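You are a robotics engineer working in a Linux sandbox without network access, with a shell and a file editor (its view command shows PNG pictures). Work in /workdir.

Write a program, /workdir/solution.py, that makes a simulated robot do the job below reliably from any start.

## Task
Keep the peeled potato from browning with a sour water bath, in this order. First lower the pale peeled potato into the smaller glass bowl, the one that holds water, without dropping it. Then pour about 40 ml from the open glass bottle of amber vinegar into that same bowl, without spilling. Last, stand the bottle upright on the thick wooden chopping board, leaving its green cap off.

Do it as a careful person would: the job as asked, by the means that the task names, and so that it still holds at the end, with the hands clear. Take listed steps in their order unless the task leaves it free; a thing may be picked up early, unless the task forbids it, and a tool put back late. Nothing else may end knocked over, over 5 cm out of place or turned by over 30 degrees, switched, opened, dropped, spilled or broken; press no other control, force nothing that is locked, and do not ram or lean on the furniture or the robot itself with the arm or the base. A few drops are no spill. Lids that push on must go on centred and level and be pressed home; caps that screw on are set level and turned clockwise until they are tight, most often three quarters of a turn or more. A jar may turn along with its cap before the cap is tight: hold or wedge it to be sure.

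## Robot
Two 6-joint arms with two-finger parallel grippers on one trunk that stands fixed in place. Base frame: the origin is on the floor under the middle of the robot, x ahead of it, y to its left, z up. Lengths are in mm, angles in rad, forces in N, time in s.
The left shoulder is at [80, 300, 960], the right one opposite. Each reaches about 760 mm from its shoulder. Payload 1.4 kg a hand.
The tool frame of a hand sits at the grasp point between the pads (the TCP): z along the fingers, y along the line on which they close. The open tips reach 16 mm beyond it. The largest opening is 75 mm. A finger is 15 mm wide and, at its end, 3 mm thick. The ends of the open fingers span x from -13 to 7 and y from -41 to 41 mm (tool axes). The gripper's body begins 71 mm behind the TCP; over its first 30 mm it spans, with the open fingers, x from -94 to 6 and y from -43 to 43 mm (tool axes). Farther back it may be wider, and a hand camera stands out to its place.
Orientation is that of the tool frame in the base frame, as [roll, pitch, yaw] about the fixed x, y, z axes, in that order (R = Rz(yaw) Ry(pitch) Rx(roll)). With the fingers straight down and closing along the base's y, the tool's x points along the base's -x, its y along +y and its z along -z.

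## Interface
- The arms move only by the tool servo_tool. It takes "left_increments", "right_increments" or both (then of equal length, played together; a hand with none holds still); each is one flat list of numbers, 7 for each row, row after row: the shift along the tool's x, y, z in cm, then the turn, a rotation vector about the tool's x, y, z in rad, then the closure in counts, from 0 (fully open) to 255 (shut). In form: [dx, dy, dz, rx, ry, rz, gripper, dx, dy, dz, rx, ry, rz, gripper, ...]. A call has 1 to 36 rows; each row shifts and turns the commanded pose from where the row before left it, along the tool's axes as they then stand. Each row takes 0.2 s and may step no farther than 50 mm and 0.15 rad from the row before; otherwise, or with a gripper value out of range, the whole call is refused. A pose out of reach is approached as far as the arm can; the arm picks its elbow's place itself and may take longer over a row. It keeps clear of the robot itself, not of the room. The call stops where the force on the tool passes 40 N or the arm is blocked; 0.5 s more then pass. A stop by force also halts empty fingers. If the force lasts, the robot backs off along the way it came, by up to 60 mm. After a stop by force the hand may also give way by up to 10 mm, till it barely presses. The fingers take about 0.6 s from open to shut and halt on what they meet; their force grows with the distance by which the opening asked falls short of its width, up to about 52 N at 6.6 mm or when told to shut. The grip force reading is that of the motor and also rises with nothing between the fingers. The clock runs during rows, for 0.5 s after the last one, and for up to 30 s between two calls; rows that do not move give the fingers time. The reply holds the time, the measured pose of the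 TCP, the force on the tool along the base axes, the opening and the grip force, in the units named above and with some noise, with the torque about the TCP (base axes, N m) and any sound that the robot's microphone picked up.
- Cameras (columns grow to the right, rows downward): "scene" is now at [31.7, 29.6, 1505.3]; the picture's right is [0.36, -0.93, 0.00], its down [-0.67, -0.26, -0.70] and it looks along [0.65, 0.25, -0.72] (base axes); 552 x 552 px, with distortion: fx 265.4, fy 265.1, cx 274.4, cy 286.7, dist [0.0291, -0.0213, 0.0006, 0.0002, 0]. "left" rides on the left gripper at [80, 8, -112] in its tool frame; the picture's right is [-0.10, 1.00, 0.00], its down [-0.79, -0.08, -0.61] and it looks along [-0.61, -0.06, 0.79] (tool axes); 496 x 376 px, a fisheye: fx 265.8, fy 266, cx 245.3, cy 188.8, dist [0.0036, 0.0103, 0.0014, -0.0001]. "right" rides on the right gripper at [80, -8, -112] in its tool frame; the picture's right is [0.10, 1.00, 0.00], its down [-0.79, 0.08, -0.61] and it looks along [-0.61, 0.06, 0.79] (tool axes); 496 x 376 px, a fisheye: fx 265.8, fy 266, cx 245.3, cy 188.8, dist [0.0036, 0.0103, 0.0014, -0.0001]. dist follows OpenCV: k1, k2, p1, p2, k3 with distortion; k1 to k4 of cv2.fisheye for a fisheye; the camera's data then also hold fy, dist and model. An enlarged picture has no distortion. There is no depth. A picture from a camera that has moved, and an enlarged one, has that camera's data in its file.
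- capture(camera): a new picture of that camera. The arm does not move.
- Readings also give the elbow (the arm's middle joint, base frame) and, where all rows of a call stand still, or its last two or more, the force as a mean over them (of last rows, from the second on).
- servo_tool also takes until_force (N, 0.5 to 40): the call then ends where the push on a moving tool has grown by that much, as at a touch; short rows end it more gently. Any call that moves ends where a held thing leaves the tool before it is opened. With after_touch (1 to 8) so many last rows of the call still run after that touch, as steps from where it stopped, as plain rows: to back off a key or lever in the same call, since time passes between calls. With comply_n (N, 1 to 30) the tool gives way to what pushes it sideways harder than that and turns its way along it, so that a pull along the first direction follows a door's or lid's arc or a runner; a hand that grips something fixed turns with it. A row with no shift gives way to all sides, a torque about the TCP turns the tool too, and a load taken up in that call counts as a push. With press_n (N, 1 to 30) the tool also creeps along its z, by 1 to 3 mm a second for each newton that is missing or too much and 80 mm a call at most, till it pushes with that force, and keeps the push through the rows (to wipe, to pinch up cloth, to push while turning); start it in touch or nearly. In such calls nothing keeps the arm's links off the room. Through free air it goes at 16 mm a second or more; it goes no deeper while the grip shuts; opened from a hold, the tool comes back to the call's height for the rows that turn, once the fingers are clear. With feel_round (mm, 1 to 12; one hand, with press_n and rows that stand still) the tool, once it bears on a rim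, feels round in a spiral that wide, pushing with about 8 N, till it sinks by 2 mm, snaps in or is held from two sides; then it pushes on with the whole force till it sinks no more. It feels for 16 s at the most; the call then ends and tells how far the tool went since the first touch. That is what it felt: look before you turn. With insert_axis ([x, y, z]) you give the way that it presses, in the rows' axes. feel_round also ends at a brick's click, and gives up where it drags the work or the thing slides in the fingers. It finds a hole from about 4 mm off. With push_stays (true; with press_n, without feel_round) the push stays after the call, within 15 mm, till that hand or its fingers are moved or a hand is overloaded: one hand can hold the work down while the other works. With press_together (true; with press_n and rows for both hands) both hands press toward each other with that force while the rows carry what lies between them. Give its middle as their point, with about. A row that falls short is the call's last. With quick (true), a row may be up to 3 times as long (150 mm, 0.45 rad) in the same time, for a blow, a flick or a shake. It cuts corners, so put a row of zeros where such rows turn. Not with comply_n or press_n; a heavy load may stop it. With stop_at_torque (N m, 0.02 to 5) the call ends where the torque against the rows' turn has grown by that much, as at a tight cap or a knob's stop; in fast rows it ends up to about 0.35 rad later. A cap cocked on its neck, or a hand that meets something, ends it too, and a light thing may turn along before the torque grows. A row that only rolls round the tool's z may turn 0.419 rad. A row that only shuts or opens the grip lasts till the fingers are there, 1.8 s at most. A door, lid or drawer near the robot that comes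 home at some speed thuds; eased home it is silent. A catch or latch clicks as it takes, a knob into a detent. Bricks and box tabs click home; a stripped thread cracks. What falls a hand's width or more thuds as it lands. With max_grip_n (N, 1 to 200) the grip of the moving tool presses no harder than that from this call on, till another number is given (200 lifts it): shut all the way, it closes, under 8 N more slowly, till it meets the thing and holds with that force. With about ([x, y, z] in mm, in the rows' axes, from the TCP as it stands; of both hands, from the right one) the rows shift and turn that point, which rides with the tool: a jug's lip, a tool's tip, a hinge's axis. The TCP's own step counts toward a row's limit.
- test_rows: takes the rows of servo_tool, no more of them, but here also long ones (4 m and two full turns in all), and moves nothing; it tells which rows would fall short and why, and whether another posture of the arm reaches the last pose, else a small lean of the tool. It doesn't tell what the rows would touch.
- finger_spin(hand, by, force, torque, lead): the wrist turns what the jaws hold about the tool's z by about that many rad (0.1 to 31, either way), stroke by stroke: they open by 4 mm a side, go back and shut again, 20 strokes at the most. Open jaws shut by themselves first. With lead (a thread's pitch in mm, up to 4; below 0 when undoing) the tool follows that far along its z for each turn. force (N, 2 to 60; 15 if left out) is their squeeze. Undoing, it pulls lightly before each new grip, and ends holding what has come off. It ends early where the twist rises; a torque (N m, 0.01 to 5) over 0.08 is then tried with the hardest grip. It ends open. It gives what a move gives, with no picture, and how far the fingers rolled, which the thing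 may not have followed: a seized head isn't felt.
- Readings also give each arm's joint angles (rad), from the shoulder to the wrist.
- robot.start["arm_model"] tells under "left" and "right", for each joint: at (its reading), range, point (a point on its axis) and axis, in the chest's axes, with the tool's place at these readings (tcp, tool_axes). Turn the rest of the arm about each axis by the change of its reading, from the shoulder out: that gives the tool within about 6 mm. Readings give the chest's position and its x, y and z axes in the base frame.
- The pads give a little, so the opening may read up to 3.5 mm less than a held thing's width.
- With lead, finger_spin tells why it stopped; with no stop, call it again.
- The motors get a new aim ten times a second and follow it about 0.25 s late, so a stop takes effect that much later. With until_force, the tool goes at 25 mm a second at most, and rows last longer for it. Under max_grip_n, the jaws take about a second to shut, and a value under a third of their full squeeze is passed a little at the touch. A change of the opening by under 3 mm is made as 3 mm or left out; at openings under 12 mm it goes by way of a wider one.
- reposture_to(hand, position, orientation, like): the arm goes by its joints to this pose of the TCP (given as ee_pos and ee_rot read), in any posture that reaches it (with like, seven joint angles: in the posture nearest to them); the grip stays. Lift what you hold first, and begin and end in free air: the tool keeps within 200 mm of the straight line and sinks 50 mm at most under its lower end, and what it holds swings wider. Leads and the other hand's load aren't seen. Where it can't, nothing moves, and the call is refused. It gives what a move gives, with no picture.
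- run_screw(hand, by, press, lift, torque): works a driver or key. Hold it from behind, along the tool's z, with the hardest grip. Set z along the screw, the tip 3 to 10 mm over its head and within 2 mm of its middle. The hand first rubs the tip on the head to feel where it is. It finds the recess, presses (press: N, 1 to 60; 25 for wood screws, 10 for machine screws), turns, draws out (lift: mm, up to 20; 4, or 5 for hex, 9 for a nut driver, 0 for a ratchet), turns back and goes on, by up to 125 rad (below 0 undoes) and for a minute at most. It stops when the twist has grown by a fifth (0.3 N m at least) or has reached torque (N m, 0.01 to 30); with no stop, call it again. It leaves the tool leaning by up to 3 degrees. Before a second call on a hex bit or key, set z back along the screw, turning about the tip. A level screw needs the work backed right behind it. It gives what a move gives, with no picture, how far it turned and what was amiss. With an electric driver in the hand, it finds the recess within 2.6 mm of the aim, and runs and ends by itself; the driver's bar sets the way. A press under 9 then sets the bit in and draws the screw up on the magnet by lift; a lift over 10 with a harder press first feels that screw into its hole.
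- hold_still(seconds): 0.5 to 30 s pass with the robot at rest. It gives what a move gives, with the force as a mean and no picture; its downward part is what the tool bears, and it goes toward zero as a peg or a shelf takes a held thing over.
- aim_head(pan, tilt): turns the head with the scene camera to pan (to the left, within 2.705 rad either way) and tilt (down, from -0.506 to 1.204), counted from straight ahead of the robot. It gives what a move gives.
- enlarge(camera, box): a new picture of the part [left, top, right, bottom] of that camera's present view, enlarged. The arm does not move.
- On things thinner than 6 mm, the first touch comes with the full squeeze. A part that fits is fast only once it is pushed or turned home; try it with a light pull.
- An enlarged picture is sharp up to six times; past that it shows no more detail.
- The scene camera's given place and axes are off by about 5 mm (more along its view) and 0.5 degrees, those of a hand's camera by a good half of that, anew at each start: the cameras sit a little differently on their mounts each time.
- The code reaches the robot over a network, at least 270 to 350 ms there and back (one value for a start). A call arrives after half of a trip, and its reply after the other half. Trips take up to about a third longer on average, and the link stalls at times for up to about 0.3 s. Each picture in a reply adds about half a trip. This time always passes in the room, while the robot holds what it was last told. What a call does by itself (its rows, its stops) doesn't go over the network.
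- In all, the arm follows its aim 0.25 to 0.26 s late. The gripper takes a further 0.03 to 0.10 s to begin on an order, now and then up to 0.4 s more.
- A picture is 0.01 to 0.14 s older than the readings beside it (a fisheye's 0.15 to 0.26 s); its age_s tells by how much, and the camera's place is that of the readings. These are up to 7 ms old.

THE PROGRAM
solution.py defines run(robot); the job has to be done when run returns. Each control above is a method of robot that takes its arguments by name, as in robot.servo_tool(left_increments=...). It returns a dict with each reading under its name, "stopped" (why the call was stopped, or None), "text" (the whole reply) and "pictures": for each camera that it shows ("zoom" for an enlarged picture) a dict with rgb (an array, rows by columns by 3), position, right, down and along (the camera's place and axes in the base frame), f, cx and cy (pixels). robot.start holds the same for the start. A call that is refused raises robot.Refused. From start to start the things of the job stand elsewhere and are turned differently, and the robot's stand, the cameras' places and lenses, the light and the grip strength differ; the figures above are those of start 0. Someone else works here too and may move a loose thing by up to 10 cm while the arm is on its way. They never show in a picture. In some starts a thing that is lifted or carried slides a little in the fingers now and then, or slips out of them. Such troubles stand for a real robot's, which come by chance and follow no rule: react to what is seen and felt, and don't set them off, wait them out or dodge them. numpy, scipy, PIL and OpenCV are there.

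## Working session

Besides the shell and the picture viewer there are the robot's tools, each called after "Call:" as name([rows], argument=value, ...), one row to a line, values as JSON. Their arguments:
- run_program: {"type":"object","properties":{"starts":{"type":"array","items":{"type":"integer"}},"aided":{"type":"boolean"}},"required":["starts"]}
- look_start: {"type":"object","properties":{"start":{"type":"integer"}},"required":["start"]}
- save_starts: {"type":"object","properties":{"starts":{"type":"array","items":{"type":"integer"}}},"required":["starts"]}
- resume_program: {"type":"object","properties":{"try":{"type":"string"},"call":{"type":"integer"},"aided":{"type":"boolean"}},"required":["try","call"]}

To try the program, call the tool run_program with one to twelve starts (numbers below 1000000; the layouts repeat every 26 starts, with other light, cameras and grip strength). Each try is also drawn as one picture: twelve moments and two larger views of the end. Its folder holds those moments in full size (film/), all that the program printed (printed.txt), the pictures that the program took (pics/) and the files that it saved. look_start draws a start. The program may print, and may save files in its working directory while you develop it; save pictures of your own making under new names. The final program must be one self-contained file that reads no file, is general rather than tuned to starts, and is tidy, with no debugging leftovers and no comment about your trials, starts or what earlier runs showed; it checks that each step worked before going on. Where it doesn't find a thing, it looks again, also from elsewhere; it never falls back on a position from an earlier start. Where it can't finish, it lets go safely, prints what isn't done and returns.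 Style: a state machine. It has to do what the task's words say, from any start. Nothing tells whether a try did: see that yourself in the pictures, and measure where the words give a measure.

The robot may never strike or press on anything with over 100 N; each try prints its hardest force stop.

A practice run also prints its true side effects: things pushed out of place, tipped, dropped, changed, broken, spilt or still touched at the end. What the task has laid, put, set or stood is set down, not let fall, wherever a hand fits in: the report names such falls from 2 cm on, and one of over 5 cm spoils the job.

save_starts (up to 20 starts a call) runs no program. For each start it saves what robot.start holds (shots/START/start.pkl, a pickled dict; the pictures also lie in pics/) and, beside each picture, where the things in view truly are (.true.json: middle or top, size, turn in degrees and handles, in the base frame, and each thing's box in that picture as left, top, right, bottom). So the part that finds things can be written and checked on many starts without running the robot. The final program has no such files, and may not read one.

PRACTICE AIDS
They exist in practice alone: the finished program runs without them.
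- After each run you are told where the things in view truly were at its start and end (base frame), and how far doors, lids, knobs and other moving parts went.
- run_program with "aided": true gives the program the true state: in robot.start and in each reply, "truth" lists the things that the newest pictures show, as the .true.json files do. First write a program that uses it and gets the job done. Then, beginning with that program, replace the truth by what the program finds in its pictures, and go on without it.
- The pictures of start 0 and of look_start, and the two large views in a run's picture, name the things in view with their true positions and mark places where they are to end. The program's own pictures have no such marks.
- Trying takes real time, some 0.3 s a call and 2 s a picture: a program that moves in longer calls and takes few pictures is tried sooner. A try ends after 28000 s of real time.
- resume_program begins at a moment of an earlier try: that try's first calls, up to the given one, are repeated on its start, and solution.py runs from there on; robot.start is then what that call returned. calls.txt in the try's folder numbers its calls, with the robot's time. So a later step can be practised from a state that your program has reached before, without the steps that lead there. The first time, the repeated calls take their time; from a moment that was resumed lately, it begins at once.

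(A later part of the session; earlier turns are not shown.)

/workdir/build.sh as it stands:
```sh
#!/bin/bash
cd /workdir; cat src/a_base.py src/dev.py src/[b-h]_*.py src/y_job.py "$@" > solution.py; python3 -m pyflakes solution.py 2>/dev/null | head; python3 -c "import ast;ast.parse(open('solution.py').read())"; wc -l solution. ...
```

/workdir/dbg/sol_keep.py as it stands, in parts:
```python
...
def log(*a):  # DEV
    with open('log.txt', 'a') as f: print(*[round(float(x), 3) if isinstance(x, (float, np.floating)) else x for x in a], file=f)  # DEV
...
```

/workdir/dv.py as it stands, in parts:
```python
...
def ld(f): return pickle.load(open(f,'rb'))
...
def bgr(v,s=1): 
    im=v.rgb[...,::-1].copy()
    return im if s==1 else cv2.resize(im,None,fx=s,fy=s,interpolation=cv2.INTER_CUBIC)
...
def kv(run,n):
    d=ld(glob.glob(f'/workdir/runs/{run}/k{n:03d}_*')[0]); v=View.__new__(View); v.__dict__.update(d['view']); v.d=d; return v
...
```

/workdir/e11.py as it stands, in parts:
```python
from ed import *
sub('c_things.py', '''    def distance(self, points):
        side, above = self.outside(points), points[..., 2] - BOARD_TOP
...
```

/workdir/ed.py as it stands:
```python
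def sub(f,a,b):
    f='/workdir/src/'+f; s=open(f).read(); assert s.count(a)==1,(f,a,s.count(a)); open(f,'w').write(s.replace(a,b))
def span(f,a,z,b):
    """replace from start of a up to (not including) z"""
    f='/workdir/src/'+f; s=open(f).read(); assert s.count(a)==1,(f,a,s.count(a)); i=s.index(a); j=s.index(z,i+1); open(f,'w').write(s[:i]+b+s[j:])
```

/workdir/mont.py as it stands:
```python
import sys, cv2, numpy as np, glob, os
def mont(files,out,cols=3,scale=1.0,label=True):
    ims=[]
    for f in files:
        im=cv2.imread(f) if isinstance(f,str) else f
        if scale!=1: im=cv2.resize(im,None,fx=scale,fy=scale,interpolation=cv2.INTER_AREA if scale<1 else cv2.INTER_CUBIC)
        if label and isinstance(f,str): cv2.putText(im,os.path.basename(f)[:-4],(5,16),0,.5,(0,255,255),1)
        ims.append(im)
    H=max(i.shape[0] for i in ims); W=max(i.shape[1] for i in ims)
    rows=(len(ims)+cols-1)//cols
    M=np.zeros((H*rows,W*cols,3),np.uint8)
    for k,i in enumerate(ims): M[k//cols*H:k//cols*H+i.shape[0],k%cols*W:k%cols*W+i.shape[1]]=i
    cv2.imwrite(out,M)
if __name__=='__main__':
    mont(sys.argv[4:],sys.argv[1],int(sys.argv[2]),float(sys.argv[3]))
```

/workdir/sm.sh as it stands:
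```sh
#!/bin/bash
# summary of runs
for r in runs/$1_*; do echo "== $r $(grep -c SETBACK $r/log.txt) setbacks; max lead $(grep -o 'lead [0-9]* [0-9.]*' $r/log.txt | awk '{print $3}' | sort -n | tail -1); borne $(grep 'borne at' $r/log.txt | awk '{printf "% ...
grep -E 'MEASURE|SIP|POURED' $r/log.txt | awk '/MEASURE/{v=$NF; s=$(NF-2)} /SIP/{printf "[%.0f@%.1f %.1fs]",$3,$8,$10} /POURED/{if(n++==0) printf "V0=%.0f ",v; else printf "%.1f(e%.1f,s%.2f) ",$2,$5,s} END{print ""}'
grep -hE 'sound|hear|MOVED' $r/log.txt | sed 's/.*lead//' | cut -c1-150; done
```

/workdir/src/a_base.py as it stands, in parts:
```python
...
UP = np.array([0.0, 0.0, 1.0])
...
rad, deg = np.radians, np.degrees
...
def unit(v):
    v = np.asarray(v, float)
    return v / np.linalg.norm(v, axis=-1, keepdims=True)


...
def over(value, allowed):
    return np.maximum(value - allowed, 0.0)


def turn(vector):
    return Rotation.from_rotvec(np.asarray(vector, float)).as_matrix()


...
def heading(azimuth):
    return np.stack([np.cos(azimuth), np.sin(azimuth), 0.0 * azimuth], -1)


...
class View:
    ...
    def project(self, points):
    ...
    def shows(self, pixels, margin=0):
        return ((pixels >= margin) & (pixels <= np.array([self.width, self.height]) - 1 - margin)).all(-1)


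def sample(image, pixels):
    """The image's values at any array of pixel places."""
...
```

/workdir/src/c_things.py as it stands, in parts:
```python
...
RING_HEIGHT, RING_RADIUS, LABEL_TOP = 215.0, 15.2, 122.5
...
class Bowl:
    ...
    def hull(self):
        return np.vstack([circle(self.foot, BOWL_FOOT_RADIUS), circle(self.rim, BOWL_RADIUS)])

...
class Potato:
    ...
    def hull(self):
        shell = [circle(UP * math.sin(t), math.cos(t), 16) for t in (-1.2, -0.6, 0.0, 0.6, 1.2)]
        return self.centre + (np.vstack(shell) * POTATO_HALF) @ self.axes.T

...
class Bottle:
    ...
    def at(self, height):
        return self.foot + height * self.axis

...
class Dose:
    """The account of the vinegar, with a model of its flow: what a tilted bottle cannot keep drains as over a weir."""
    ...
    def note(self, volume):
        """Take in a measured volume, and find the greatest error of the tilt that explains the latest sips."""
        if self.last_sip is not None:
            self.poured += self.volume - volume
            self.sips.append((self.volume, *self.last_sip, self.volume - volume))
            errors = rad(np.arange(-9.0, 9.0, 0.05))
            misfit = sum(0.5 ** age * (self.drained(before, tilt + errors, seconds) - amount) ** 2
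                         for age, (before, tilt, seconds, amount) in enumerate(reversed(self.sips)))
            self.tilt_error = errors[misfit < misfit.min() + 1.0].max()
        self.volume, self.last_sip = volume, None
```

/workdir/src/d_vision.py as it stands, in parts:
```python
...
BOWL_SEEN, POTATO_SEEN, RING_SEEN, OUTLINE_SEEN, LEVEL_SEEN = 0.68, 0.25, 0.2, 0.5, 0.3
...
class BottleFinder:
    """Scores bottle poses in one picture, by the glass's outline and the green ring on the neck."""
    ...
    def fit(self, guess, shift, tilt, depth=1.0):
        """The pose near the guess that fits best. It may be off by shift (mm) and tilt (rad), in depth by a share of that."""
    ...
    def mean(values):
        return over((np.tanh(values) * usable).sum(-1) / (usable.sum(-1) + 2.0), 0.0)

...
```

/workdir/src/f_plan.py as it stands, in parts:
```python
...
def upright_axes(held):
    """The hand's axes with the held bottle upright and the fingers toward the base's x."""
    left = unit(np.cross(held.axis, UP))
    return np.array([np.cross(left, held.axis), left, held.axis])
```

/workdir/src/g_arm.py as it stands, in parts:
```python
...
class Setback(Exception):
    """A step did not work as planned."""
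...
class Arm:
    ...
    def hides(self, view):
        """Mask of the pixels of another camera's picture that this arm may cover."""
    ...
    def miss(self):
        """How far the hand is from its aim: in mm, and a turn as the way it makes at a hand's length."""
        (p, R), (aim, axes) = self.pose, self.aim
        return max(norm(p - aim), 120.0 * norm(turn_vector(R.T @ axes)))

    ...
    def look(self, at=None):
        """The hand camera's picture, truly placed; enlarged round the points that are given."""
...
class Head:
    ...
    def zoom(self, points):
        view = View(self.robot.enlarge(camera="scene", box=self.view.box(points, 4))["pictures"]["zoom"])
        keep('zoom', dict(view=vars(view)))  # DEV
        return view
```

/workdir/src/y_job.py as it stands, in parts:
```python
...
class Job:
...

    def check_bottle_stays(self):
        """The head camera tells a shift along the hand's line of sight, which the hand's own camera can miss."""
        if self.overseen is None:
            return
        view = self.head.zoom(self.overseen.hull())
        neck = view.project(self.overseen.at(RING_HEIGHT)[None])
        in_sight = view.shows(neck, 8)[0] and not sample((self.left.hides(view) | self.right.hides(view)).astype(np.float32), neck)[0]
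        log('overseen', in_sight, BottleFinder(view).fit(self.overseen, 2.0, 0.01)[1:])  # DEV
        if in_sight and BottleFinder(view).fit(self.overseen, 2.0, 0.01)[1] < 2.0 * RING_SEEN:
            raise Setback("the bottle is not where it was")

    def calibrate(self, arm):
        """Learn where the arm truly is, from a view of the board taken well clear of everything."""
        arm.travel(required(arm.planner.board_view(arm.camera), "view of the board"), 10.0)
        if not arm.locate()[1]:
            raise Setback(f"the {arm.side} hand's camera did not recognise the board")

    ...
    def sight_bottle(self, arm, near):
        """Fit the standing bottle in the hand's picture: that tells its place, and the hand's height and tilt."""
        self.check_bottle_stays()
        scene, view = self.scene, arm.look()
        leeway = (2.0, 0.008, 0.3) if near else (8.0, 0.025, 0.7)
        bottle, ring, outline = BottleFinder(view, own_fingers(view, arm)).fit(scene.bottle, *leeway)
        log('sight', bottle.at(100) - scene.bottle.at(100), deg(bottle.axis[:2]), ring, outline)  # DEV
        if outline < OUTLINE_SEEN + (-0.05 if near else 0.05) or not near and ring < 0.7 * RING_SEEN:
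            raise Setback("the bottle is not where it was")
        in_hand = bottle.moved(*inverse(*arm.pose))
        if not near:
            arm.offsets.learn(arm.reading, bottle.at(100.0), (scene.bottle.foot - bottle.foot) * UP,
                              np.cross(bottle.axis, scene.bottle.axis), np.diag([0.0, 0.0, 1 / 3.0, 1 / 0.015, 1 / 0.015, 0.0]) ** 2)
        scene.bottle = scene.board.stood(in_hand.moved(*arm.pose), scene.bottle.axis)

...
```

```bash
cd /workdir && cat > t67.py <<'E'
from dv import *
D=Dose(); runs=ld('sips2.pkl')
errors=np.arange(-9,9,0.02)
def dr(V,tilt,T,rate,t0,pw,thr=0):
    ex=over(V-np.interp(rad(tilt),D.TILTS,D.kept)-thr,0)
    return ex*(1-(1+rate*(ex/30)**(pw-1)*(T+t0))**(-1/(pw-1)))
for name,par in (('present',(0.0137*30**.5,0,1.5)),('refit',(0.216,-0.785,2.0)),('r2',(0.12,-0.5,1.75)),('r3',(0.15,-1.0,2.5))):
  for decay in (0.3,0.5,0.7,0.85,1.0):
   for slack in (0.01,1.0):
    E=[]
    for r,S in runs:
        if r.startswith('runs/036') : pass
        for k in range(1,len(S)):
            if S[0,0]-S[k,0]<20: continue
            mis=sum(decay**(k-1-j)*(dr(S[j,0],S[j,1]+errors,S[j,2],*par)-S[j,3])**2 for j in range(k))
            e=errors[mis<mis.min()+slack].max()
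            E.append(S[k,3]-dr(S[k,0],S[k,1]+e,S[k,2],*par))
    E=np.array(E); print(name,decay,slack,len(E),'bias %.2f sd %.2f max %.1f p95 %.1f'%(E.mean(),E.std(),E.max(),np.percentile(E,95)))
E
python3 t67.py
```

```text
present 0.3 0.01 76 bias -0.73 sd 3.87 max 9.7 p95 6.1
present 0.3 1.0 76 bias -1.38 sd 3.83 max 8.3 p95 5.6
present 0.5 0.01 76 bias -0.93 sd 3.68 max 8.7 p95 5.8
present 0.5 1.0 76 bias -1.48 sd 3.64 max 7.6 p95 5.3
present 0.7 0.01 76 bias -1.03 sd 3.59 max 8.3 p95 5.7
present 0.7 1.0 76 bias -1.53 sd 3.57 max 7.3 p95 5.1
present 0.85 0.01 76 bias -1.08 sd 3.54 max 8.0 p95 5.5
present 0.85 1.0 76 bias -1.54 sd 3.53 max 7.3 p95 5.2
present 1.0 0.01 76 bias -1.13 sd 3.51 max 8.0 p95 5.4
present 1.0 1.0 76 bias -1.56 sd 3.49 max 6.9 p95 5.0
refit 0.3 0.01 76 bias 0.15 sd 3.75 max 10.1 p95 7.6
refit 0.3 1.0 76 bias -0.45 sd 3.72 max 9.0 p95 7.0
refit 0.5 0.01 76 bias -0.00 sd 3.62 max 9.4 p95 6.8
refit 0.5 1.0 76 bias -0.51 sd 3.61 max 8.6 p95 6.1
refit 0.7 0.01 76 bias -0.11 sd 3.56 max 9.0 p95 6.5
refit 0.7 1.0 76 bias -0.54 sd 3.54 max 8.2 p95 6.2
refit 0.85 0.01 76 bias -0.14 sd 3.50 max 9.0 p95 6.4
refit 0.85 1.0 76 bias -0.55 sd 3.51 max 8.2 p95 6.1
refit 1.0 0.01 76 bias -0.19 sd 3.51 max 9.0 p95 6.4
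refit 1.0 1.0 76 bias -0.57 sd 3.50 max 8.2 p95 6.1
r2 0.3 0.01 76 bias -0.51 sd 3.80 max 9.1 p95 6.6
r2 0.3 1.0 76 bias -1.13 sd 3.75 max 7.7 p95 6.1
r2 0.5 0.01 76 bias -0.68 sd 3.65 max 8.4 p95 6.1
r2 0.5 1.0 76 bias -1.22 sd 3.61 max 7.3 p95 5.3
r2 0.7 0.01 76 bias -0.80 sd 3.56 max 8.1 p95 5.8
r2 0.7 1.0 76 bias -1.27 sd 3.55 max 7.0 p95 5.2
r2 0.85 0.01 76 bias -0.84 sd 3.52 max 7.7 p95 5.8
r2 0.85 1.0 76 bias -1.28 sd 3.51 max 7.0 p95 5.3
r2 1.0 0.01 76 bias -0.88 sd 3.50 max 7.7 p95 5.6
r2 1.0 1.0 76 bias -1.28 sd 3.49 max 7.0 p95 5.3
r3 0.3 0.01 76 bias -0.46 sd 3.79 max 9.2 p95 7.4
r3 0.3 1.0 76 bias -1.02 sd 3.78 max 8.9 p95 6.2
r3 0.5 0.01 76 bias -0.62 sd 3.68 max 9.1 p95 6.4
r3 0.5 1.0 76 bias -1.11 sd 3.68 max 8.8 p95 5.8
r3 0.7 0.01 76 bias -0.73 sd 3.61 max 8.9 p95 6.3
r3 0.7 1.0 76 bias -1.17 sd 3.63 max 8.7 p95 5.9
r3 0.85 0.01 76 bias -0.78 sd 3.59 max 8.8 p95 6.2
r3 0.85 1.0 76 bias -1.18 sd 3.59 max 8.6 p95 5.9
r3 1.0 0.01 76 bias -0.82 sd 3.57 max 8.7 p95 6.0
r3 1.0 1.0 76 bias -1.19 sd 3.58 max 8.5 p95 5.8
```

```bash
cd /workdir && grep -n '^sight' runs/041_start473390/log.txt runs/041_start664428/log.txt; ls runs/041_start473390 | grep -E 'left|right' | tr '\n' ' '; cat > t68.py <<'E'
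from dv import *
ims=[]
for run in ('041_start473390','041_start664428'):
    fs=sorted(glob.glob(f'runs/{run}/k*_left.pkl'))
    for f in fs[7:9]:
        ims.append(bgr(kv(run,int(os.path.basename(f)[1:4]))))
cv2.imwrite('dbg/m.png',np.vstack([np.hstack(ims[:2]),np.hstack(ims[2:])]))
E
python3 t68.py
```

```text
runs/041_start473390/log.txt:73:sight [ 0.7 -2.6  9.8] [0.8 2.1] 0.167 0.622
runs/041_start473390/log.txt:78:sight [0.6 0.1 1.5] [0. 0.] 0.0 0.535
runs/041_start664428/log.txt:73:sight [-3.  -3.7 11.9] [0.2 0.9] 0.19 0.613
runs/041_start664428/log.txt:77:sight [1.5 2.1 2.8] [0.1 0.1] 0.0 0.554
k007_left.pkl k008_left.pkl k009_left.pkl k010_left.pkl k012_left.pkl k013_left.pkl k019_right.pkl k020_left.pkl k022_left.pkl k024_left.pkl k025_left.pkl k027_left.pkl k029_right.pkl k032_right.pkl k035_right.pkl k038_right.pkl k041_right.pkl k044_right.pkl k047_right.pkl k050_right.pkl k053_left.pkl 
```

View /workdir/dbg/m.png

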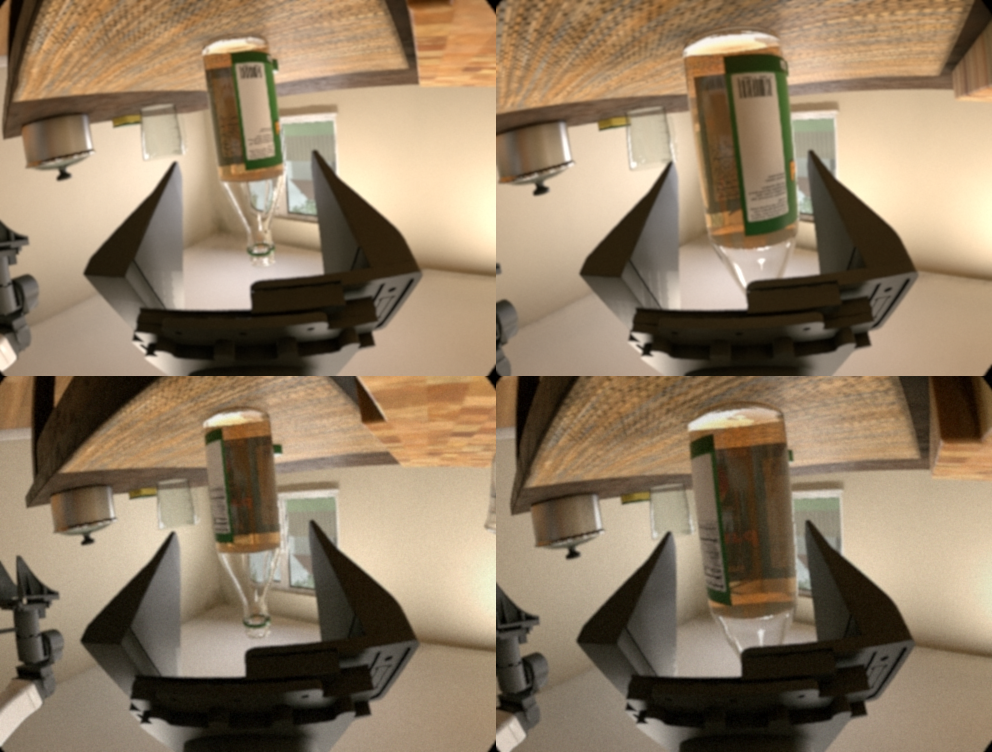

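```bash
cd /workdir && cat > e13.py <<'E'
from ed import *
span('y_job.py', '''    def check_bottle_stays(self):''', '''    def calibrate(self, arm):''', '''    def check_bottle_stays(self):
        """The head camera tells a shift along the hand's line of sight, which the hand's own can miss. Could it see?"""
        if self.overseen is None:
            return False
        view = self.head.zoom(self.overseen.hull())
        neck = view.project(self.overseen.at(RING_HEIGHT)[None])
        hidden = (self.left.hides(view) | self.right.hides(view)).astype(np.float32)
        in_sight = view.shows(neck, 8)[0] and not sample(hidden, neck)[0]
        log('overseen', in_sight, BottleFinder(view).fit(self.overseen, 2.0, 0.01)[1:])  # DEV
        if in_sight and BottleFinder(view).fit(self.overseen, 2.0, 0.01)[1] < 2.0 * RING_SEEN:
            raise Setback("the bottle is not where it was")
        return in_sight

''')
sub('y_job.py', '''        self.check_bottle_stays()
        scene, view = self.scene, arm.look()
''', '''        vouched = self.check_bottle_stays() or near
        scene, view = self.scene, arm.look()
''')
sub('y_job.py', '''        if outline < OUTLINE_SEEN + (-0.05 if near else 0.05) or not near and ring < 0.7 * RING_SEEN:
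''', '''        if outline < 0.9 * OUTLINE_SEEN or not vouched and (outline < 1.1 * OUTLINE_SEEN or ring < 0.5 * RING_SEEN):
''')
sub('c_things.py', '0.5 ** age', '0.7 ** age')
E
python3 e13.py; ./build.sh src/x8.py
```

```text
1912 solution.py
```

Call:
run_program(starts=[7,2,11,8], aided=true)

```text
start 7: the program ran to its end; ended at 397 s after 187 calls; force stops 0; side effects: none; picture: runs/042_start7/film.png
truly, at the start (base frame, mm): peeled potato middle [434.0, 141.0, 983.0], turned -84.0 degrees; glass water bowl middle [590.0, 218.0, 1003.0], turned 90.0 degrees; vinegar bottle middle [652.0, -89.0, 1038.0], turned -59.0 degrees; chopping board middle [590.0, 228.0, 940.0], turned 90.0 degrees; woven placemat middle [609.0, -202.0, 921.0], its own corners [[849.0, -398.0, 921.0], [849.0, -8.0, 921.0], [369.0, -9.0, 921.0], [370.0, -395.0, 921.0]], 100% lying open; lid middle [649.0, -180.0, 929.0], turned 90.0 degrees; potato middle [575.0, 607.0, 997.0], turned 33.0 degrees; potato middle [602.0, 555.0, 1008.0], turned -175.0 degrees; potato middle [577.0, 670.0, 976.0], turned 84.0 degrees; saucepan lid middle [492.0, -652.0, 1035.0], turned -70.0 degrees; saucepan middle [520.0, -730.0, 969.0], turned -70.0 degrees; woven placemat middle [609.0, 664.0, 921.0], its own corners [[849.0, 469.0, 921.0], [849.0, 859.0, 921.0], [369.0, 859.0, 921.0], [369.0, 469.0, 921.0]], 100% lying open; large glass bowl middle [642.0, 634.0, 979.0], turned 90.0 degrees
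truly, at the end (base frame, mm): glass water bowl middle [590.0, 218.0, 1003.0], turned 90.0 degrees; vinegar bottle middle [443.0, 364.0, 1076.0], turned 10.0 degrees; chopping board middle [590.0, 228.0, 940.0], turned 90.0 degrees; saucepan lid middle [492.0, -652.0, 1035.0], turned -70.0 degrees; saucepan middle [520.0, -730.0, 969.0], turned -70.0 degrees; potato middle [575.0, 607.0, 997.0], turned 33.0 degrees; potato middle [602.0, 555.0, 1008.0], turned -175.0 degrees; potato middle [577.0, 670.0, 976.0], turned 84.0 degrees; woven placemat middle [609.0, 664.0, 921.0], its own corners [[849.0, 469.0, 921.0], [849.0, 859.0, 921.0], [369.0, 859.0, 921.0], [369.0, 469.0, 921.0]], 100% lying open; large glass bowl middle [642.0, 634.0, 979.0], turned 90.0 degrees; potato middle [675.0, 566.0, 992.0], turned 46.0 degrees; potato middle [653.0, 656.0, 1003.0], turned -178.0 degrees; potato middle [622.0, 723.0, 1022.0], turned -175.0 degrees; potato middle [648.0, 706.0, 976.0], turned -172.0 degrees
Setback: the potato is not where it was
Setback: the left hand lost its hold
Setback: the bottle is not where it was
Setback: the bottle is not where it was
Done (51 ml poured).

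start 2: the program ran to its end; ended at 487 s after 225 calls; force stops 0; side effects: none; picture: runs/042_start2/film.png
truly, at the start (base frame, mm): peeled potato middle [572.0, 62.0, 983.0], turned 0.0 degrees; glass water bowl middle [590.0, 218.0, 1003.0], turned 90.0 degrees; vinegar bottle middle [526.0, -140.0, 1038.0], turned -116.0 degrees; chopping board middle [590.0, 228.0, 940.0], turned 90.0 degrees; woven placemat middle [609.0, -202.0, 921.0], its own corners [[849.0, -398.0, 921.0], [849.0, -7.0, 921.0], [369.0, -8.0, 921.0], [372.0, -396.0, 921.0]], 100% lying open; lid middle [650.0, -180.0, 929.0], turned 90.0 degrees; potato middle [575.0, 607.0, 997.0], turned 33.0 degrees; potato middle [602.0, 555.0, 1008.0], turned -175.0 degrees; potato middle [577.0, 670.0, 976.0], turned 84.0 degrees; saucepan lid middle [492.0, -652.0, 1035.0], turned -70.0 degrees; saucepan middle [520.0, -730.0, 969.0], turned -70.0 degrees; woven placemat middle [609.0, 664.0, 921.0], its own corners [[849.0, 469.0, 921.0], [849.0, 859.0, 921.0], [369.0, 859.0, 921.0], [369.0, 469.0, 921.0]], 100% lying open; large glass bowl middle [642.0, 634.0, 979.0], turned 90.0 degrees
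truly, at the end (base frame, mm): glass water bowl middle [590.0, 218.0, 1003.0], turned 90.0 degrees; vinegar bottle middle [443.0, 367.0, 1076.0], turned -73.0 degrees; chopping board middle [591.0, 228.0, 940.0], turned 90.0 degrees; saucepan lid middle [492.0, -652.0, 1035.0], turned -70.0 degrees; saucepan middle [520.0, -730.0, 969.0], turned -70.0 degrees; potato middle [575.0, 607.0, 997.0], turned 33.0 degrees; potato middle [602.0, 555.0, 1008.0], turned -175.0 degrees; potato middle [577.0, 670.0, 976.0], turned 84.0 degrees; woven placemat middle [609.0, 664.0, 921.0], its own corners [[849.0, 469.0, 921.0], [849.0, 859.0, 921.0], [369.0, 859.0, 921.0], [369.0, 469.0, 921.0]], 100% lying open; large glass bowl middle [642.0, 634.0, 979.0], turned 90.0 degrees; potato middle [675.0, 566.0, 992.0], turned 46.0 degrees; potato middle [653.0, 656.0, 1003.0], turned -178.0 degrees; potato middle [622.0, 723.0, 1022.0], turned -175.0 degrees; potato middle [648.0, 706.0, 976.0], turned -172.0 degrees
Setback: the potato is not where it was
Setback: the left hand lost its hold
Setback: the left arm fell short
Setback: the left arm fell short
Setback: the bottle is not where it was
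Done (39 ml poured).

start 11: the program ran to its end; ended at 450 s after 207 calls; force stops 0; side effects: none; picture: runs/042_start11/film.png
truly, at the start (base frame, mm): peeled potato middle [609.0, 0.0, 983.0], turned -15.0 degrees; glass water bowl middle [590.0, 168.0, 1003.0], turned 90.0 degrees; vinegar bottle middle [660.0, -104.0, 1038.0], turned 106.0 degrees; chopping board middle [590.0, 178.0, 940.0], turned 90.0 degrees; woven placemat middle [610.0, -252.0, 921.0], its own corners [[849.0, -448.0, 921.0], [849.0, -58.0, 921.0], [369.0, -59.0, 921.0], [371.0, -444.0, 921.0]], 100% lying open; lid middle [649.0, -230.0, 929.0], turned 90.0 degrees; potato middle [575.0, 557.0, 997.0], turned 33.0 degrees; potato middle [602.0, 505.0, 1008.0], turned -175.0 degrees; potato middle [577.0, 620.0, 976.0], turned 84.0 degrees; woven placemat middle [609.0, 614.0, 921.0], its own corners [[849.0, 419.0, 921.0], [849.0, 809.0, 921.0], [369.0, 809.0, 921.0], [369.0, 419.0, 921.0]], 100% lying open; large glass bowl middle [642.0, 584.0, 979.0], turned 90.0 degrees; potato middle [622.0, 673.0, 1022.0], turned -175.0 degrees; potato middle [653.0, 606.0, 1003.0], turned -178.0 degrees; potato middle [675.0, 516.0, 992.0], turned 46.0 degrees
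truly, at the end (base frame, mm): glass water bowl middle [590.0, 168.0, 1003.0], turned 90.0 degrees; vinegar bottle middle [447.0, 312.0, 1076.0], turned 170.0 degrees; chopping board middle [591.0, 178.0, 940.0], turned 90.0 degrees; saucepan lid middle [492.0, -702.0, 1035.0], turned -70.0 degrees; potato middle [575.0, 557.0, 997.0], turned 33.0 degrees; potato middle [602.0, 505.0, 1008.0], turned -175.0 degrees; potato middle [577.0, 620.0, 976.0], turned 84.0 degrees; saucepan middle [520.0, -780.0, 969.0], turned -70.0 degrees; woven placemat middle [609.0, 614.0, 921.0], its own corners [[849.0, 419.0, 921.0], [849.0, 809.0, 921.0], [369.0, 809.0, 921.0], [369.0, 419.0, 921.0]], 100% lying open; large glass bowl middle [642.0, 584.0, 979.0], turned 90.0 degrees; potato middle [622.0, 673.0, 1022.0], turned -175.0 degrees; potato middle [653.0, 606.0, 1003.0], turned -178.0 degrees; potato middle [675.0, 516.0, 992.0], turned 46.0 degrees; potato middle [648.0, 656.0, 976.0], turned -172.0 degrees; woven placemat middle [609.0, -253.0, 921.0], its own corners [[849.0, -448.0, 921.0], [849.0, -58.0, 921.0], [369.0, -59.0, 921.0], [371.0, -446.0, 921.0]], 100% lying open; potato middle [689.0, 589.0, 954.0], turned 95.0 degrees
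Setback: no hand reaches the potato
Setback: the potato is not where it was
Setback: the left hand lost its hold
Setback: the bottle is not where it was
Setback: the bottle is not where it was
Done (38 ml poured).

start 8: the program ran to its end; ended at 429 s after 199 calls; force stops 0; side effects: none; picture: runs/042_start8/film.png
truly, at the start (base frame, mm): peeled potato middle [603.0, 105.0, 983.0], turned 167.0 degrees; glass water bowl middle [590.0, 268.0, 1003.0], turned 90.0 degrees; vinegar bottle middle [552.0, -100.0, 1038.0], turned 127.0 degrees; chopping board middle [590.0, 278.0, 940.0], turned 90.0 degrees; woven placemat middle [609.0, -152.0, 921.0], its own corners [[847.0, -348.0, 921.0], [849.0, 42.0, 921.0], [369.0, 41.0, 921.0], [373.0, -336.0, 921.0]], 100% lying open; saucepan lid middle [492.0, -602.0, 1035.0], turned -70.0 degrees; saucepan middle [520.0, -680.0, 969.0], turned -70.0 degrees; lid middle [649.0, -130.0, 929.0], turned 90.0 degrees; potato middle [602.0, 605.0, 1008.0], turned -175.0 degrees; potato middle [575.0, 657.0, 997.0], turned 33.0 degrees; potato middle [577.0, 720.0, 976.0], turned 84.0 degrees
truly, at the end (base frame, mm): glass water bowl middle [590.0, 268.0, 1003.0], turned 90.0 degrees; vinegar bottle middle [460.0, 411.0, 1076.0], turned 178.0 degrees; chopping board middle [590.0, 278.0, 940.0], turned 90.0 degrees; saucepan lid middle [492.0, -602.0, 1035.0], turned -70.0 degrees; saucepan middle [520.0, -680.0, 969.0], turned -70.0 degrees; potato middle [602.0, 605.0, 1008.0], turned -175.0 degrees; potato middle [575.0, 657.0, 997.0], turned 33.0 degrees; potato middle [577.0, 720.0, 976.0], turned 84.0 degrees; large glass bowl middle [642.0, 684.0, 979.0], turned 90.0 degrees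; potato middle [675.0, 616.0, 992.0], turned 46.0 degrees; woven placemat middle [609.0, 714.0, 921.0], its own corners [[849.0, 519.0, 921.0], [849.0, 909.0, 921.0], [369.0, 909.0, 921.0], [369.0, 519.0, 921.0]], 100% lying open; potato middle [653.0, 706.0, 1003.0], turned -178.0 degrees
Setback: the potato is not where it was
Setback: the left hand lost its hold
Setback: the bottle is not where it was
Done (37 ml poured).
```

```bash
cd /workdir && ./sm.sh 042; echo; grep -E '^level|^SIP|MEASURE|POURED|FAKE|STATE (app|sip)|first sight' runs/042_start7/log.txt | tail -32 | cut -c1-220
```

```text
== runs/042_start11 5 setbacks; max lead 0.18; borne -1 1 -1 ; grips 53.1 53.1 64.1 62.6 
V0=358 [20@78.4 2.4s]0.1(e1.9,s0.72) [20@79.9 5.0s]0.4(e0.3,s0.70) 0.4(e0.3,s0.70) [20@81.6 5.0s]7.4(e-0.6,s0.73) [20@82.6 6.1s]38.1(e-0.1,s0.81) 
BOWL MOVED [37.6 43.7  0. ]
BOWL MOVED [-45.5  39.3   0. ]
== runs/042_start2 5 setbacks; max lead 0.17; borne 7 0 -8 ; grips 52.8 53.5 52.1 64.0 
V0=357 [20@78.3 3.7s]-0.6(e1.9,s0.76) [20@79.8 7.7s]-0.5(e0.4,s0.76) -0.5(e0.4,s0.75) [20@81.1 6.2s]0.2(e-1.1,s0.75) [20@83.1 3.7s]12.4(e-1.6,s0.85) [17@83.8 5.0s]28.4(e-1.7,s0.85) [7@84.0 3.7s]35.3(e-1.7,s0.86) [5@84.0 3.7s]38.8(e-1.7,s0.86) 
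BOWL MOVED [-44.7  40.3   0. ]
== runs/042_start7 4 setbacks; max lead 0.18; borne 1 -2 -5 ; grips 52.5 52.1 61.6 63.3 
V0=350 [20@78.1 6.1s]26.5(e4.5,s0.80) [8@78.9 2.4s]51.1(e4.9,s0.82) 
BOWL MOVED [38.4 44.9  0. ]
BOWL MOVED [-46.   41.2   0. ]
== runs/042_start8 3 setbacks; max lead 0.18; borne -1 -0 ; grips 52.1 51.1 63.3 
V0=361 [20@77.4 8.9s]1.0(e2.6,s0.79) [20@78.9 7.6s]0.8(e1.1,s0.77) 0.8(e1.1,s0.79) [20@80.8 5.0s]2.3(e-0.5,s0.79) [20@82.1 6.4s]0.3(e-2.0,s0.79) [20@83.4 8.9s]22.2(e-1.9,s0.84) [11@84.0 6.4s]30.4(e-2.0,s0.86) [6@84.6 2.4s]37.2(e-2.0,s0.87) 
BOWL MOVED [38.5 45.8  0. ]
BOWL MOVED [-44.9  39.9   0. ]

FAKE hand
FAKE potato
FAKE slip
FAKE bowl
FAKE bottleright
FAKE bottleleft
STATE approach_bowl
first sighting [-1.5 -1.3 -7.2] [ 0.6  6.2 -0.2]
level 132.54 0.823 0.369 depth 0.552 band 0.257
MEASURE slid [ 0.3  0.  -0.6] [ 0.   0.4 -0. ] 0.958 0.669 tilt 44.42 level 132.54 0.823 V 349.915
POURED 0.0 tilt error 4.0
STATE sip
SIP want 20.0 tilt 78.2 reached 77.998 78.082 for 6.1 lip [-10.   13.3  91.9] [78.0, 78.11, 78.11, 78.11]
level 122.042 0.802 0.413 depth 0.587 band 0.311
MEASURE slid [-0.9 -0.  -0.2] [ 0.  -0.1 -0. ] 0.942 0.68 tilt 44.17 level 122.042 0.802 V 323.377
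POURED 26.538 tilt error 4.5
STATE sip
SIP want 8.077 tilt 78.05 reached 78.938 78.938 for 2.4 lip [-8.9 12.8 89.1] [78.94]
FAKE bowl2
level 112.899 0.821 0.365 depth 0.484 band 0.184
MEASURE slid [-0.5  0.1  0.2] [-0.  -0.3 -0. ] 0.931 0.672 tilt 44.068 level 112.899 0.821 V 298.818
POURED 51.097 tilt error 4.9
```

```bash
cd /workdir && grep -n -B9 -A3 'fell short' runs/042_start2/log.txt | cut -c1-190; echo ======; sed -n 1,75p runs/042_start11/log.txt | grep -E 'STATE|SETBACK|potato|plan|bottle' | cut -c1-150
```

```text
124-  move l 19 [ 572.5   61.  1088.6] err [-0.1  1.2 -1. ] [ 0.2  0.4 -0.3] w 53.5 t 138.1 lead 9 0.04
125-STATE lower_potato
126-FAKE bowl
127-plan [0.48, -0.76, -0.05, -2.87, -5.12, 0.12] 1.326
128-route 0.024 0.035
129-  move l 8 [ 543.9  170.2 1095.9] err [-2.3  0.4 -2.2] [ 0.5  0.6 -0.1] w 53.5 t 141.0 lead 9 0.04
130-locate 12 12 0.068 [-1.3 -1.4 -0.4] [-0.  -0.2 -0.2]
131-  move l 10 [ 554.3  173.5 1033. ] err [ 8.1  3.7 20.8] [-0.4 -3.9  1.3] w 51.2 t 145.4 lead 20 0.05
132-  move l 2 [ 554.6  173.3 1032. ] err [ 8.3  3.5 19.9] [-0.7 -3.7  1.2] w 51.2 t 146.7 lead 32 0.10
133:SETBACK the left arm fell short
134-STATE recover
135-  move l 9 [ 546.6  169.8 1092.2] err [ 0.4  0.  -6. ] [0.1 0.8 0.1] w 51.2 t 149.4 lead 14 0.04
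136-STATE lower_potato
137-plan [0.48, -0.76, -0.05, -2.87, -5.12, 0.12] 1.326
138-route 0.026 0.042
139-  move l 5 [ 545.6  169.5 1093.7] err [-0.7 -0.3 -4.4] [ 0.3  0.6 -0.2] w 51.2 t 151.8 lead 9 0.04
140-  move l 2 [ 548.7  169.2 1095.1] err [ 2.5 -0.6 -3. ] [-0.1  0.   0.2] w 51.2 t 153.1 lead 12 0.04
141-  move l 10 [ 554.3  172.2 1034. ] err [ 8.1  2.4 21.9] [-0.8 -3.9  1.3] w 51.2 t 157.3 lead 19 0.05
142-  move l 2 [ 554.3  172.1 1033.1] err [ 8.1  2.3 21. ] [-0.7 -4.   1.1] w 51.2 t 158.7 lead 31 0.10
143:SETBACK the left arm fell short
144-STATE recover
145-STATE clear_hands
146-  move l 9 [ 546.6  171.2 1100.1] err [0.4 1.4 2. ] [-0.2  0.1  0.2] w 51.2 t 161.4 lead 9 0.03
======
STATE clear_view
STATE survey
STATE search_by_hand
plan [405.79, 214.09, 1106.51, -0.08, 0.48, -0.17] -5.613
plan [297.64, 290.28, 1133.92, -0.62, 0.91, -0.03] 0.001
potato [700.7 -95.2   1.6] 0.49 0.683
bottle [ 670.7 -115.2  922.1] 1.13 0.597 0.611 leaning 2.378 0.007
STATE choose_step
plan [0.75, 0.04, -0.75, 0.6, 9.0, 0.28] 648.109
plan [-0.55, -0.3, -1.1, -0.34, 8.12, 0.28] 277.621
plan [0.75, 0.04, -0.75, 0.6, 9.0, 0.28] 648.109
plan [-0.55, -0.3, -1.1, -0.34, 8.12, 0.28] 277.621
plan [0.75, 0.04, -0.75, 0.6, 9.0, 0.28] 648.109
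plan [-0.55, -0.3, -1.1, -0.34, 8.12, 0.28] 277.621
SETBACK no hand reaches the potato
STATE recover
STATE clear_hands
STATE survey
potato [600.8   6.5   2.9] 0.667 0.892
bottle [644.4 -93.1 920.3] 1.325 0.896 0.678 leaning 2.481 0.007
STATE choose_step
plan [0.17, 0.02, -0.91, 0.18, 3.12, 0.22] 2.804
STATE pick_potato
FAKE potato
plan [407.14, 205.11, 1105.07, -0.15, 0.47, -0.17] -5.636
plan [0.48, -0.01, -0.9, -0.08, 0.54, 0.16] 2.021
potato [579.    6.2  -0.2] 0.351 0.659
potato at [13.2 24.6  0. ] 25.587 169.672 0.351
SETBACK the potato is not where it was
STATE recover
STATE clear_hands
STATE survey
```

```bash
cd /workdir && grep -nE 'STATE|SETBACK|^bottle|sight|FAKE|borne|overseen|^grip|^locate' runs/042_start7/log.txt | sed -n '/relay_bottle/,$p' | cut -c1-150; grep -h 'first sighting' runs/04[12]_*/log.txt; grep -h '^SIP' runs/03[6-9]_*/log.txt runs/04[12]_*/log.txt | awk '{d=$7-$5; n++; s+=d; q+=d*d; h[int((d+2)*5)]++} END{print n, s/n, sqrt(q/n-(s/n)^2); for(i=5;i<17;i++) print i/5-2, h[i]}'
```

```text
170:STATE relay_bottle
171:FAKE bottleright
175:locate 99 89 0.163 [-1.5  0.4  0.1] [-0.1  0.1 -0. ]
179:overseen True (0.0, 0.371360182762146)
180:SETBACK the bottle is not where it was
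181:STATE recover
182:STATE clear_hands
185:STATE survey
189:bottle [656.8 -97.  921.8] 0.691 0.923 0.71 leaning 0.598 -0.005
190:STATE choose_step
193:STATE relay_bottle
197:locate 84 82 0.204 [-1.1 -0.1 -1.5] [ 0.3 -0.3  0.1]
201:overseen True (0.9293235540390015, 0.6782926321029663)
202:sight [12.7  8.4 13.4] [-1.   0.5] 0.482 0.717
205:overseen True (0.9238483309745789, 0.5714958906173706)
206:sight [-1.7  5.2  3.5] [ 0.3 -0.7] 0.0 0.652
209:overseen False (0.882733166217804, 0.45225581526756287)
211:grip 61.6 59.2
217:borne at -2.384
223:STATE survey
227:bottle [ 414.5 -137.   922.4] 3.939 0.865 0.585 leaning 3.939 0.189
228:STATE choose_step
230:STATE pick_bottle
231:FAKE bottleleft
235:locate 98 96 0.153 [-1.  -0.7  0.7] [-0.4 -0.4 -0.2]
239:overseen True (0.0, 0.41409748792648315)
240:SETBACK the bottle is not where it was
241:STATE recover
242:STATE clear_hands
245:STATE survey
249:bottle [ 422.6 -144.3  912.7] 5.092 0.853 0.614 leaning 5.092 0.227
250:STATE choose_step
252:STATE pick_bottle
256:locate 102 99 0.154 [-0.4  0.9  0. ] [-0.1 -0.1  0. ]
260:overseen True (0.8646089434623718, 0.5668241381645203)
261:sight [-5.9  1.8 15.2] [1.7 5.4] 0.388 0.676
264:overseen True (0.865447461605072, 0.48831069469451904)
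265:sight [0.4 0.9 0. ] [1.2 4.8] 0.0 0.578
268:overseen True (0.8681597113609314, 0.4292747378349304)
270:grip 63.3 59.0
272:STATE approach_bowl
280:STATE measure
281:first sighting [-1.5 -1.3 -7.2] [ 0.6  6.2 -0.2]
285:STATE sip
295:STATE measure
299:STATE sip
306:STATE measure
307:FAKE bowl2
311:STATE leave_bowl
317:STATE put_bottle_down
322:borne at -5.162
328:STATE survey
332:bottle [446.1 365.2 960.4] 0.743 0.931 0.649 leaning 0.629 -0.013
333:STATE choose_step
first sighting [ -1.9   2.4 -11.6] [ 0.4 -0.5 -0.8]
first sighting [ -7.   -4.5 -11.6] [ 0.1 -1.7 -0.4]
first sighting [ -0.2   2.1 -14.4] [ 0.1  1.3 -0.1]
first sighting [ -3.3   1.8 -11.6] [-0.   1.5  0. ]
first sighting [  3.7  -4.1 -12.2] [-0.1  2.9  0.2]
first sighting [ -1.4  -4.3 -12.5] [ 0.  -1.6 -0.1]
first sighting [  1.   -4.1 -12.7] [ 0.3 -1.7 -0.8]
first sighting [0.7 2.1 1. ] [ 0.1 -0.3 -0.2]
first sighting [ -8.9  -5.  -10.4] [ 0.3  0.3 -0.6]
first sighting [-4.1 -5.8 -1.2] [ 0.   2.2 -0. ]
first sighting [-1.2  5.3 -5.9] [ 0.1  0.3 -0.4]
first sighting [ -4.    5.6 -10.9] [ 0.3 -1.3 -0.8]
first sighting [-4.   2.9 -3.8] [ 0.2 -1.  -0.5]
first sighting [  4.7  -0.6 -10.9] [-0.1  2.   0.3]
first sighting [  6.2   1.6 -10.7] [-0.1  2.1  0.3]
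first sighting [ -0.8  10.6 -10.4] [-0.3  0.3  0.6]
first sighting [  2.5   5.3 -10.8] [-0.4  0.4  0.9]
first sighting [-1.5 -1.3 -7.2] [ 0.6  6.2 -0.2]
first sighting [ -4.3  -0.2 -12.3] [-0.2 -0.9  0.5]
first sighting [ -4.6   0.7 -12.9] [ 0.4 -0.9 -1. ]
264 0.0676288 0.249901
-1 
-0.8 1
-0.6 6
-0.4 26
-0.2 70
0 85
0.2 51
0.4 19
0.6 4
0.8 2
1 
1.2 
```

```bash
cd /workdir && sed -n 266,296p runs/042_start7/log.txt | cut -c1-170; ls runs/042_start7 | tail -42 | tr '\n' ' '
```

```text
plan [59.98, 59.95] 0.0
  move l 8 [ 421.  -135.9 1008.2] err [-1.4 -0.7 -0.5] [-0.2 -0.3 -0.4] w 74.9 t 313.3 lead 3 0.01
overseen True (0.8681597113609314, 0.4292747378349304)
  move l 7 [ 422.2 -136.9 1009.2] err [-0.2 -1.7  0.6] [-0.1 -0.1 -0.2] w 63.3 t 317.4 lead 4 0.01
grip 63.3 59.0
  move l 22 [ 361.5  -63.4 1126.2] err [-0.3 -1.3 -2.4] [ 0.2  0.1 -0.5] w 63.3 t 322.6 lead 48 0.16
STATE approach_bowl
plan [-0.11, 0.69, 15.53, 66.1] 1.047
plan [-80.11, 126.55, 70.57, -0.05, -0.0] 0.427
route 0.099 0.112
  move l 23 [ 488.3  342.4 1080.7] err [-0.9  0.3  0.6] [ 0.6 -0.2 -0. ] w 63.3 t 329.4 lead 24 0.09
plan [-38.49, -355.05, -10.62, 1.34, 1.32, -0.32] 0.062
route 0.161 0.168
  move r 27 [ 468.5  117.5 1149.9] err [ 0.2 -0.7  0.8] [-0. -0.  0.] w 74.5 t 336.7 lead 4 0.01
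STATE measure
first sighting [-1.5 -1.3 -7.2] [ 0.6  6.2 -0.2]
level 132.54 0.823 0.369 depth 0.552 band 0.257
MEASURE slid [ 0.3  0.  -0.6] [ 0.   0.4 -0. ] 0.958 0.669 tilt 44.42 level 132.54 0.823 V 349.915
POURED 0.0 tilt error 4.0
STATE sip
bowl [590.1 215.4] 0.895 0.808
route 0.0 0.0
  move l 17 [ 506.6  348.9 1102. ] err [-0.6 -1.3 -1.9] [-0.4  0.  -0.2] w 63.3 t 342.6 lead 35 0.11
  move l 8 [ 506.7  348.9 1103.1] err [ 0.1 -2.1 -2.1] [-0.7  0.2 -0.3] w 63.3 t 345.1 lead 35 0.12
  move l 2 [ 506.7  348.9 1103. ] err [ 0.1 -2.  -2.2] [-0.7  0.3 -0.3] w 63.3 t 346.3 lead 35 0.11
  move l 2 [ 506.8  348.8 1103. ] err [ 0.2 -2.1 -2.2] [-0.7  0.3 -0.3] w 63.3 t 347.5 lead 35 0.12
  move l 2 [ 506.8  348.8 1103. ] err [ 0.2 -2.1 -2.2] [-0.7  0.3 -0.3] w 63.3 t 348.8 lead 35 0.12
SIP want 20.0 tilt 78.2 reached 77.998 78.082 for 6.1 lip [-10.   13.3  91.9] [78.0, 78.11, 78.11, 78.11]
  move l 14 [ 490.2  342.  1080. ] err [ 1.  -0.  -0.2] [ 0.2 -0.3 -0.2] w 63.3 t 352.4 lead 24 0.09
STATE measure
level 122.042 0.802 0.413 depth 0.587 band 0.311
k064_right.pkl k065_zoom.pkl k066_right.pkl k067_right.pkl k068_head.pkl k069_zoom.pkl k070_zoom.pkl k071_zoom.pkl k072_left.pkl k073_zoom.pkl k074_head.pkl k075_zoom.pkl k076_zoom.pkl k077_zoom.pkl k078_left.pkl k079_zoom.pkl k080_left.pkl k081_zoom.pkl k082_left.pkl k083_left.pkl k084_zoom.pkl k085_left.pkl k086_zoom.pkl k087_right.pkl k088_holder.pkl k089_zoom.pkl k090_right.pkl k091_holder.pkl k092_zoom.pkl k093_right.pkl k094_holder.pkl k095_zoom.pkl k096_zoom.pkl k097_left.pkl k098_head.pkl k099_zoom.pkl k100_zoom.pkl k101_zoom.pkl log.txt pics printed.txt solution.py 
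```

```bash
cd /workdir && cat > t69.py <<'E'
from dv import *
run='042_start7'
g=kv(run,83).d; h=ld(glob.glob(f'runs/{run}/k085_*')[0]); held=Bottle(h['held']['foot'],h['held']['axis'])
Rg=g['pose'][1]
az,aside=-0.11,0.69
way=heading(np.array(az-np.pi/2+aside))
R=turn(rad(78.08)*np.cross(UP,way))@turn(az*UP)@upright_axes(held)
for name,a in (('kept',held.axis),('no closing',unit(held.axis*[1,0,1])),('upright',Rg.T@UP)):
    print(name,np.round(a,3).tolist(),'tilt',deg(math.acos((R@a)[2])))
ims=[bgr(kv(run,n)) for n in (82,83,85,66,67)]+[cv2.resize(bgr(kv(run,77)),(496,376))]
cv2.imwrite('dbg/m.png',np.vstack([np.hstack(ims[:3]),np.hstack(ims[3:])]))
E
python3 t69.py
```

```text
kept [-0.897, 0.072, -0.437] tilt 78.08
no closing [-0.899, 0.0, -0.438] tilt 81.1770594778864
upright [-0.924, 0.0, -0.383] tilt 83.40741666427661
```

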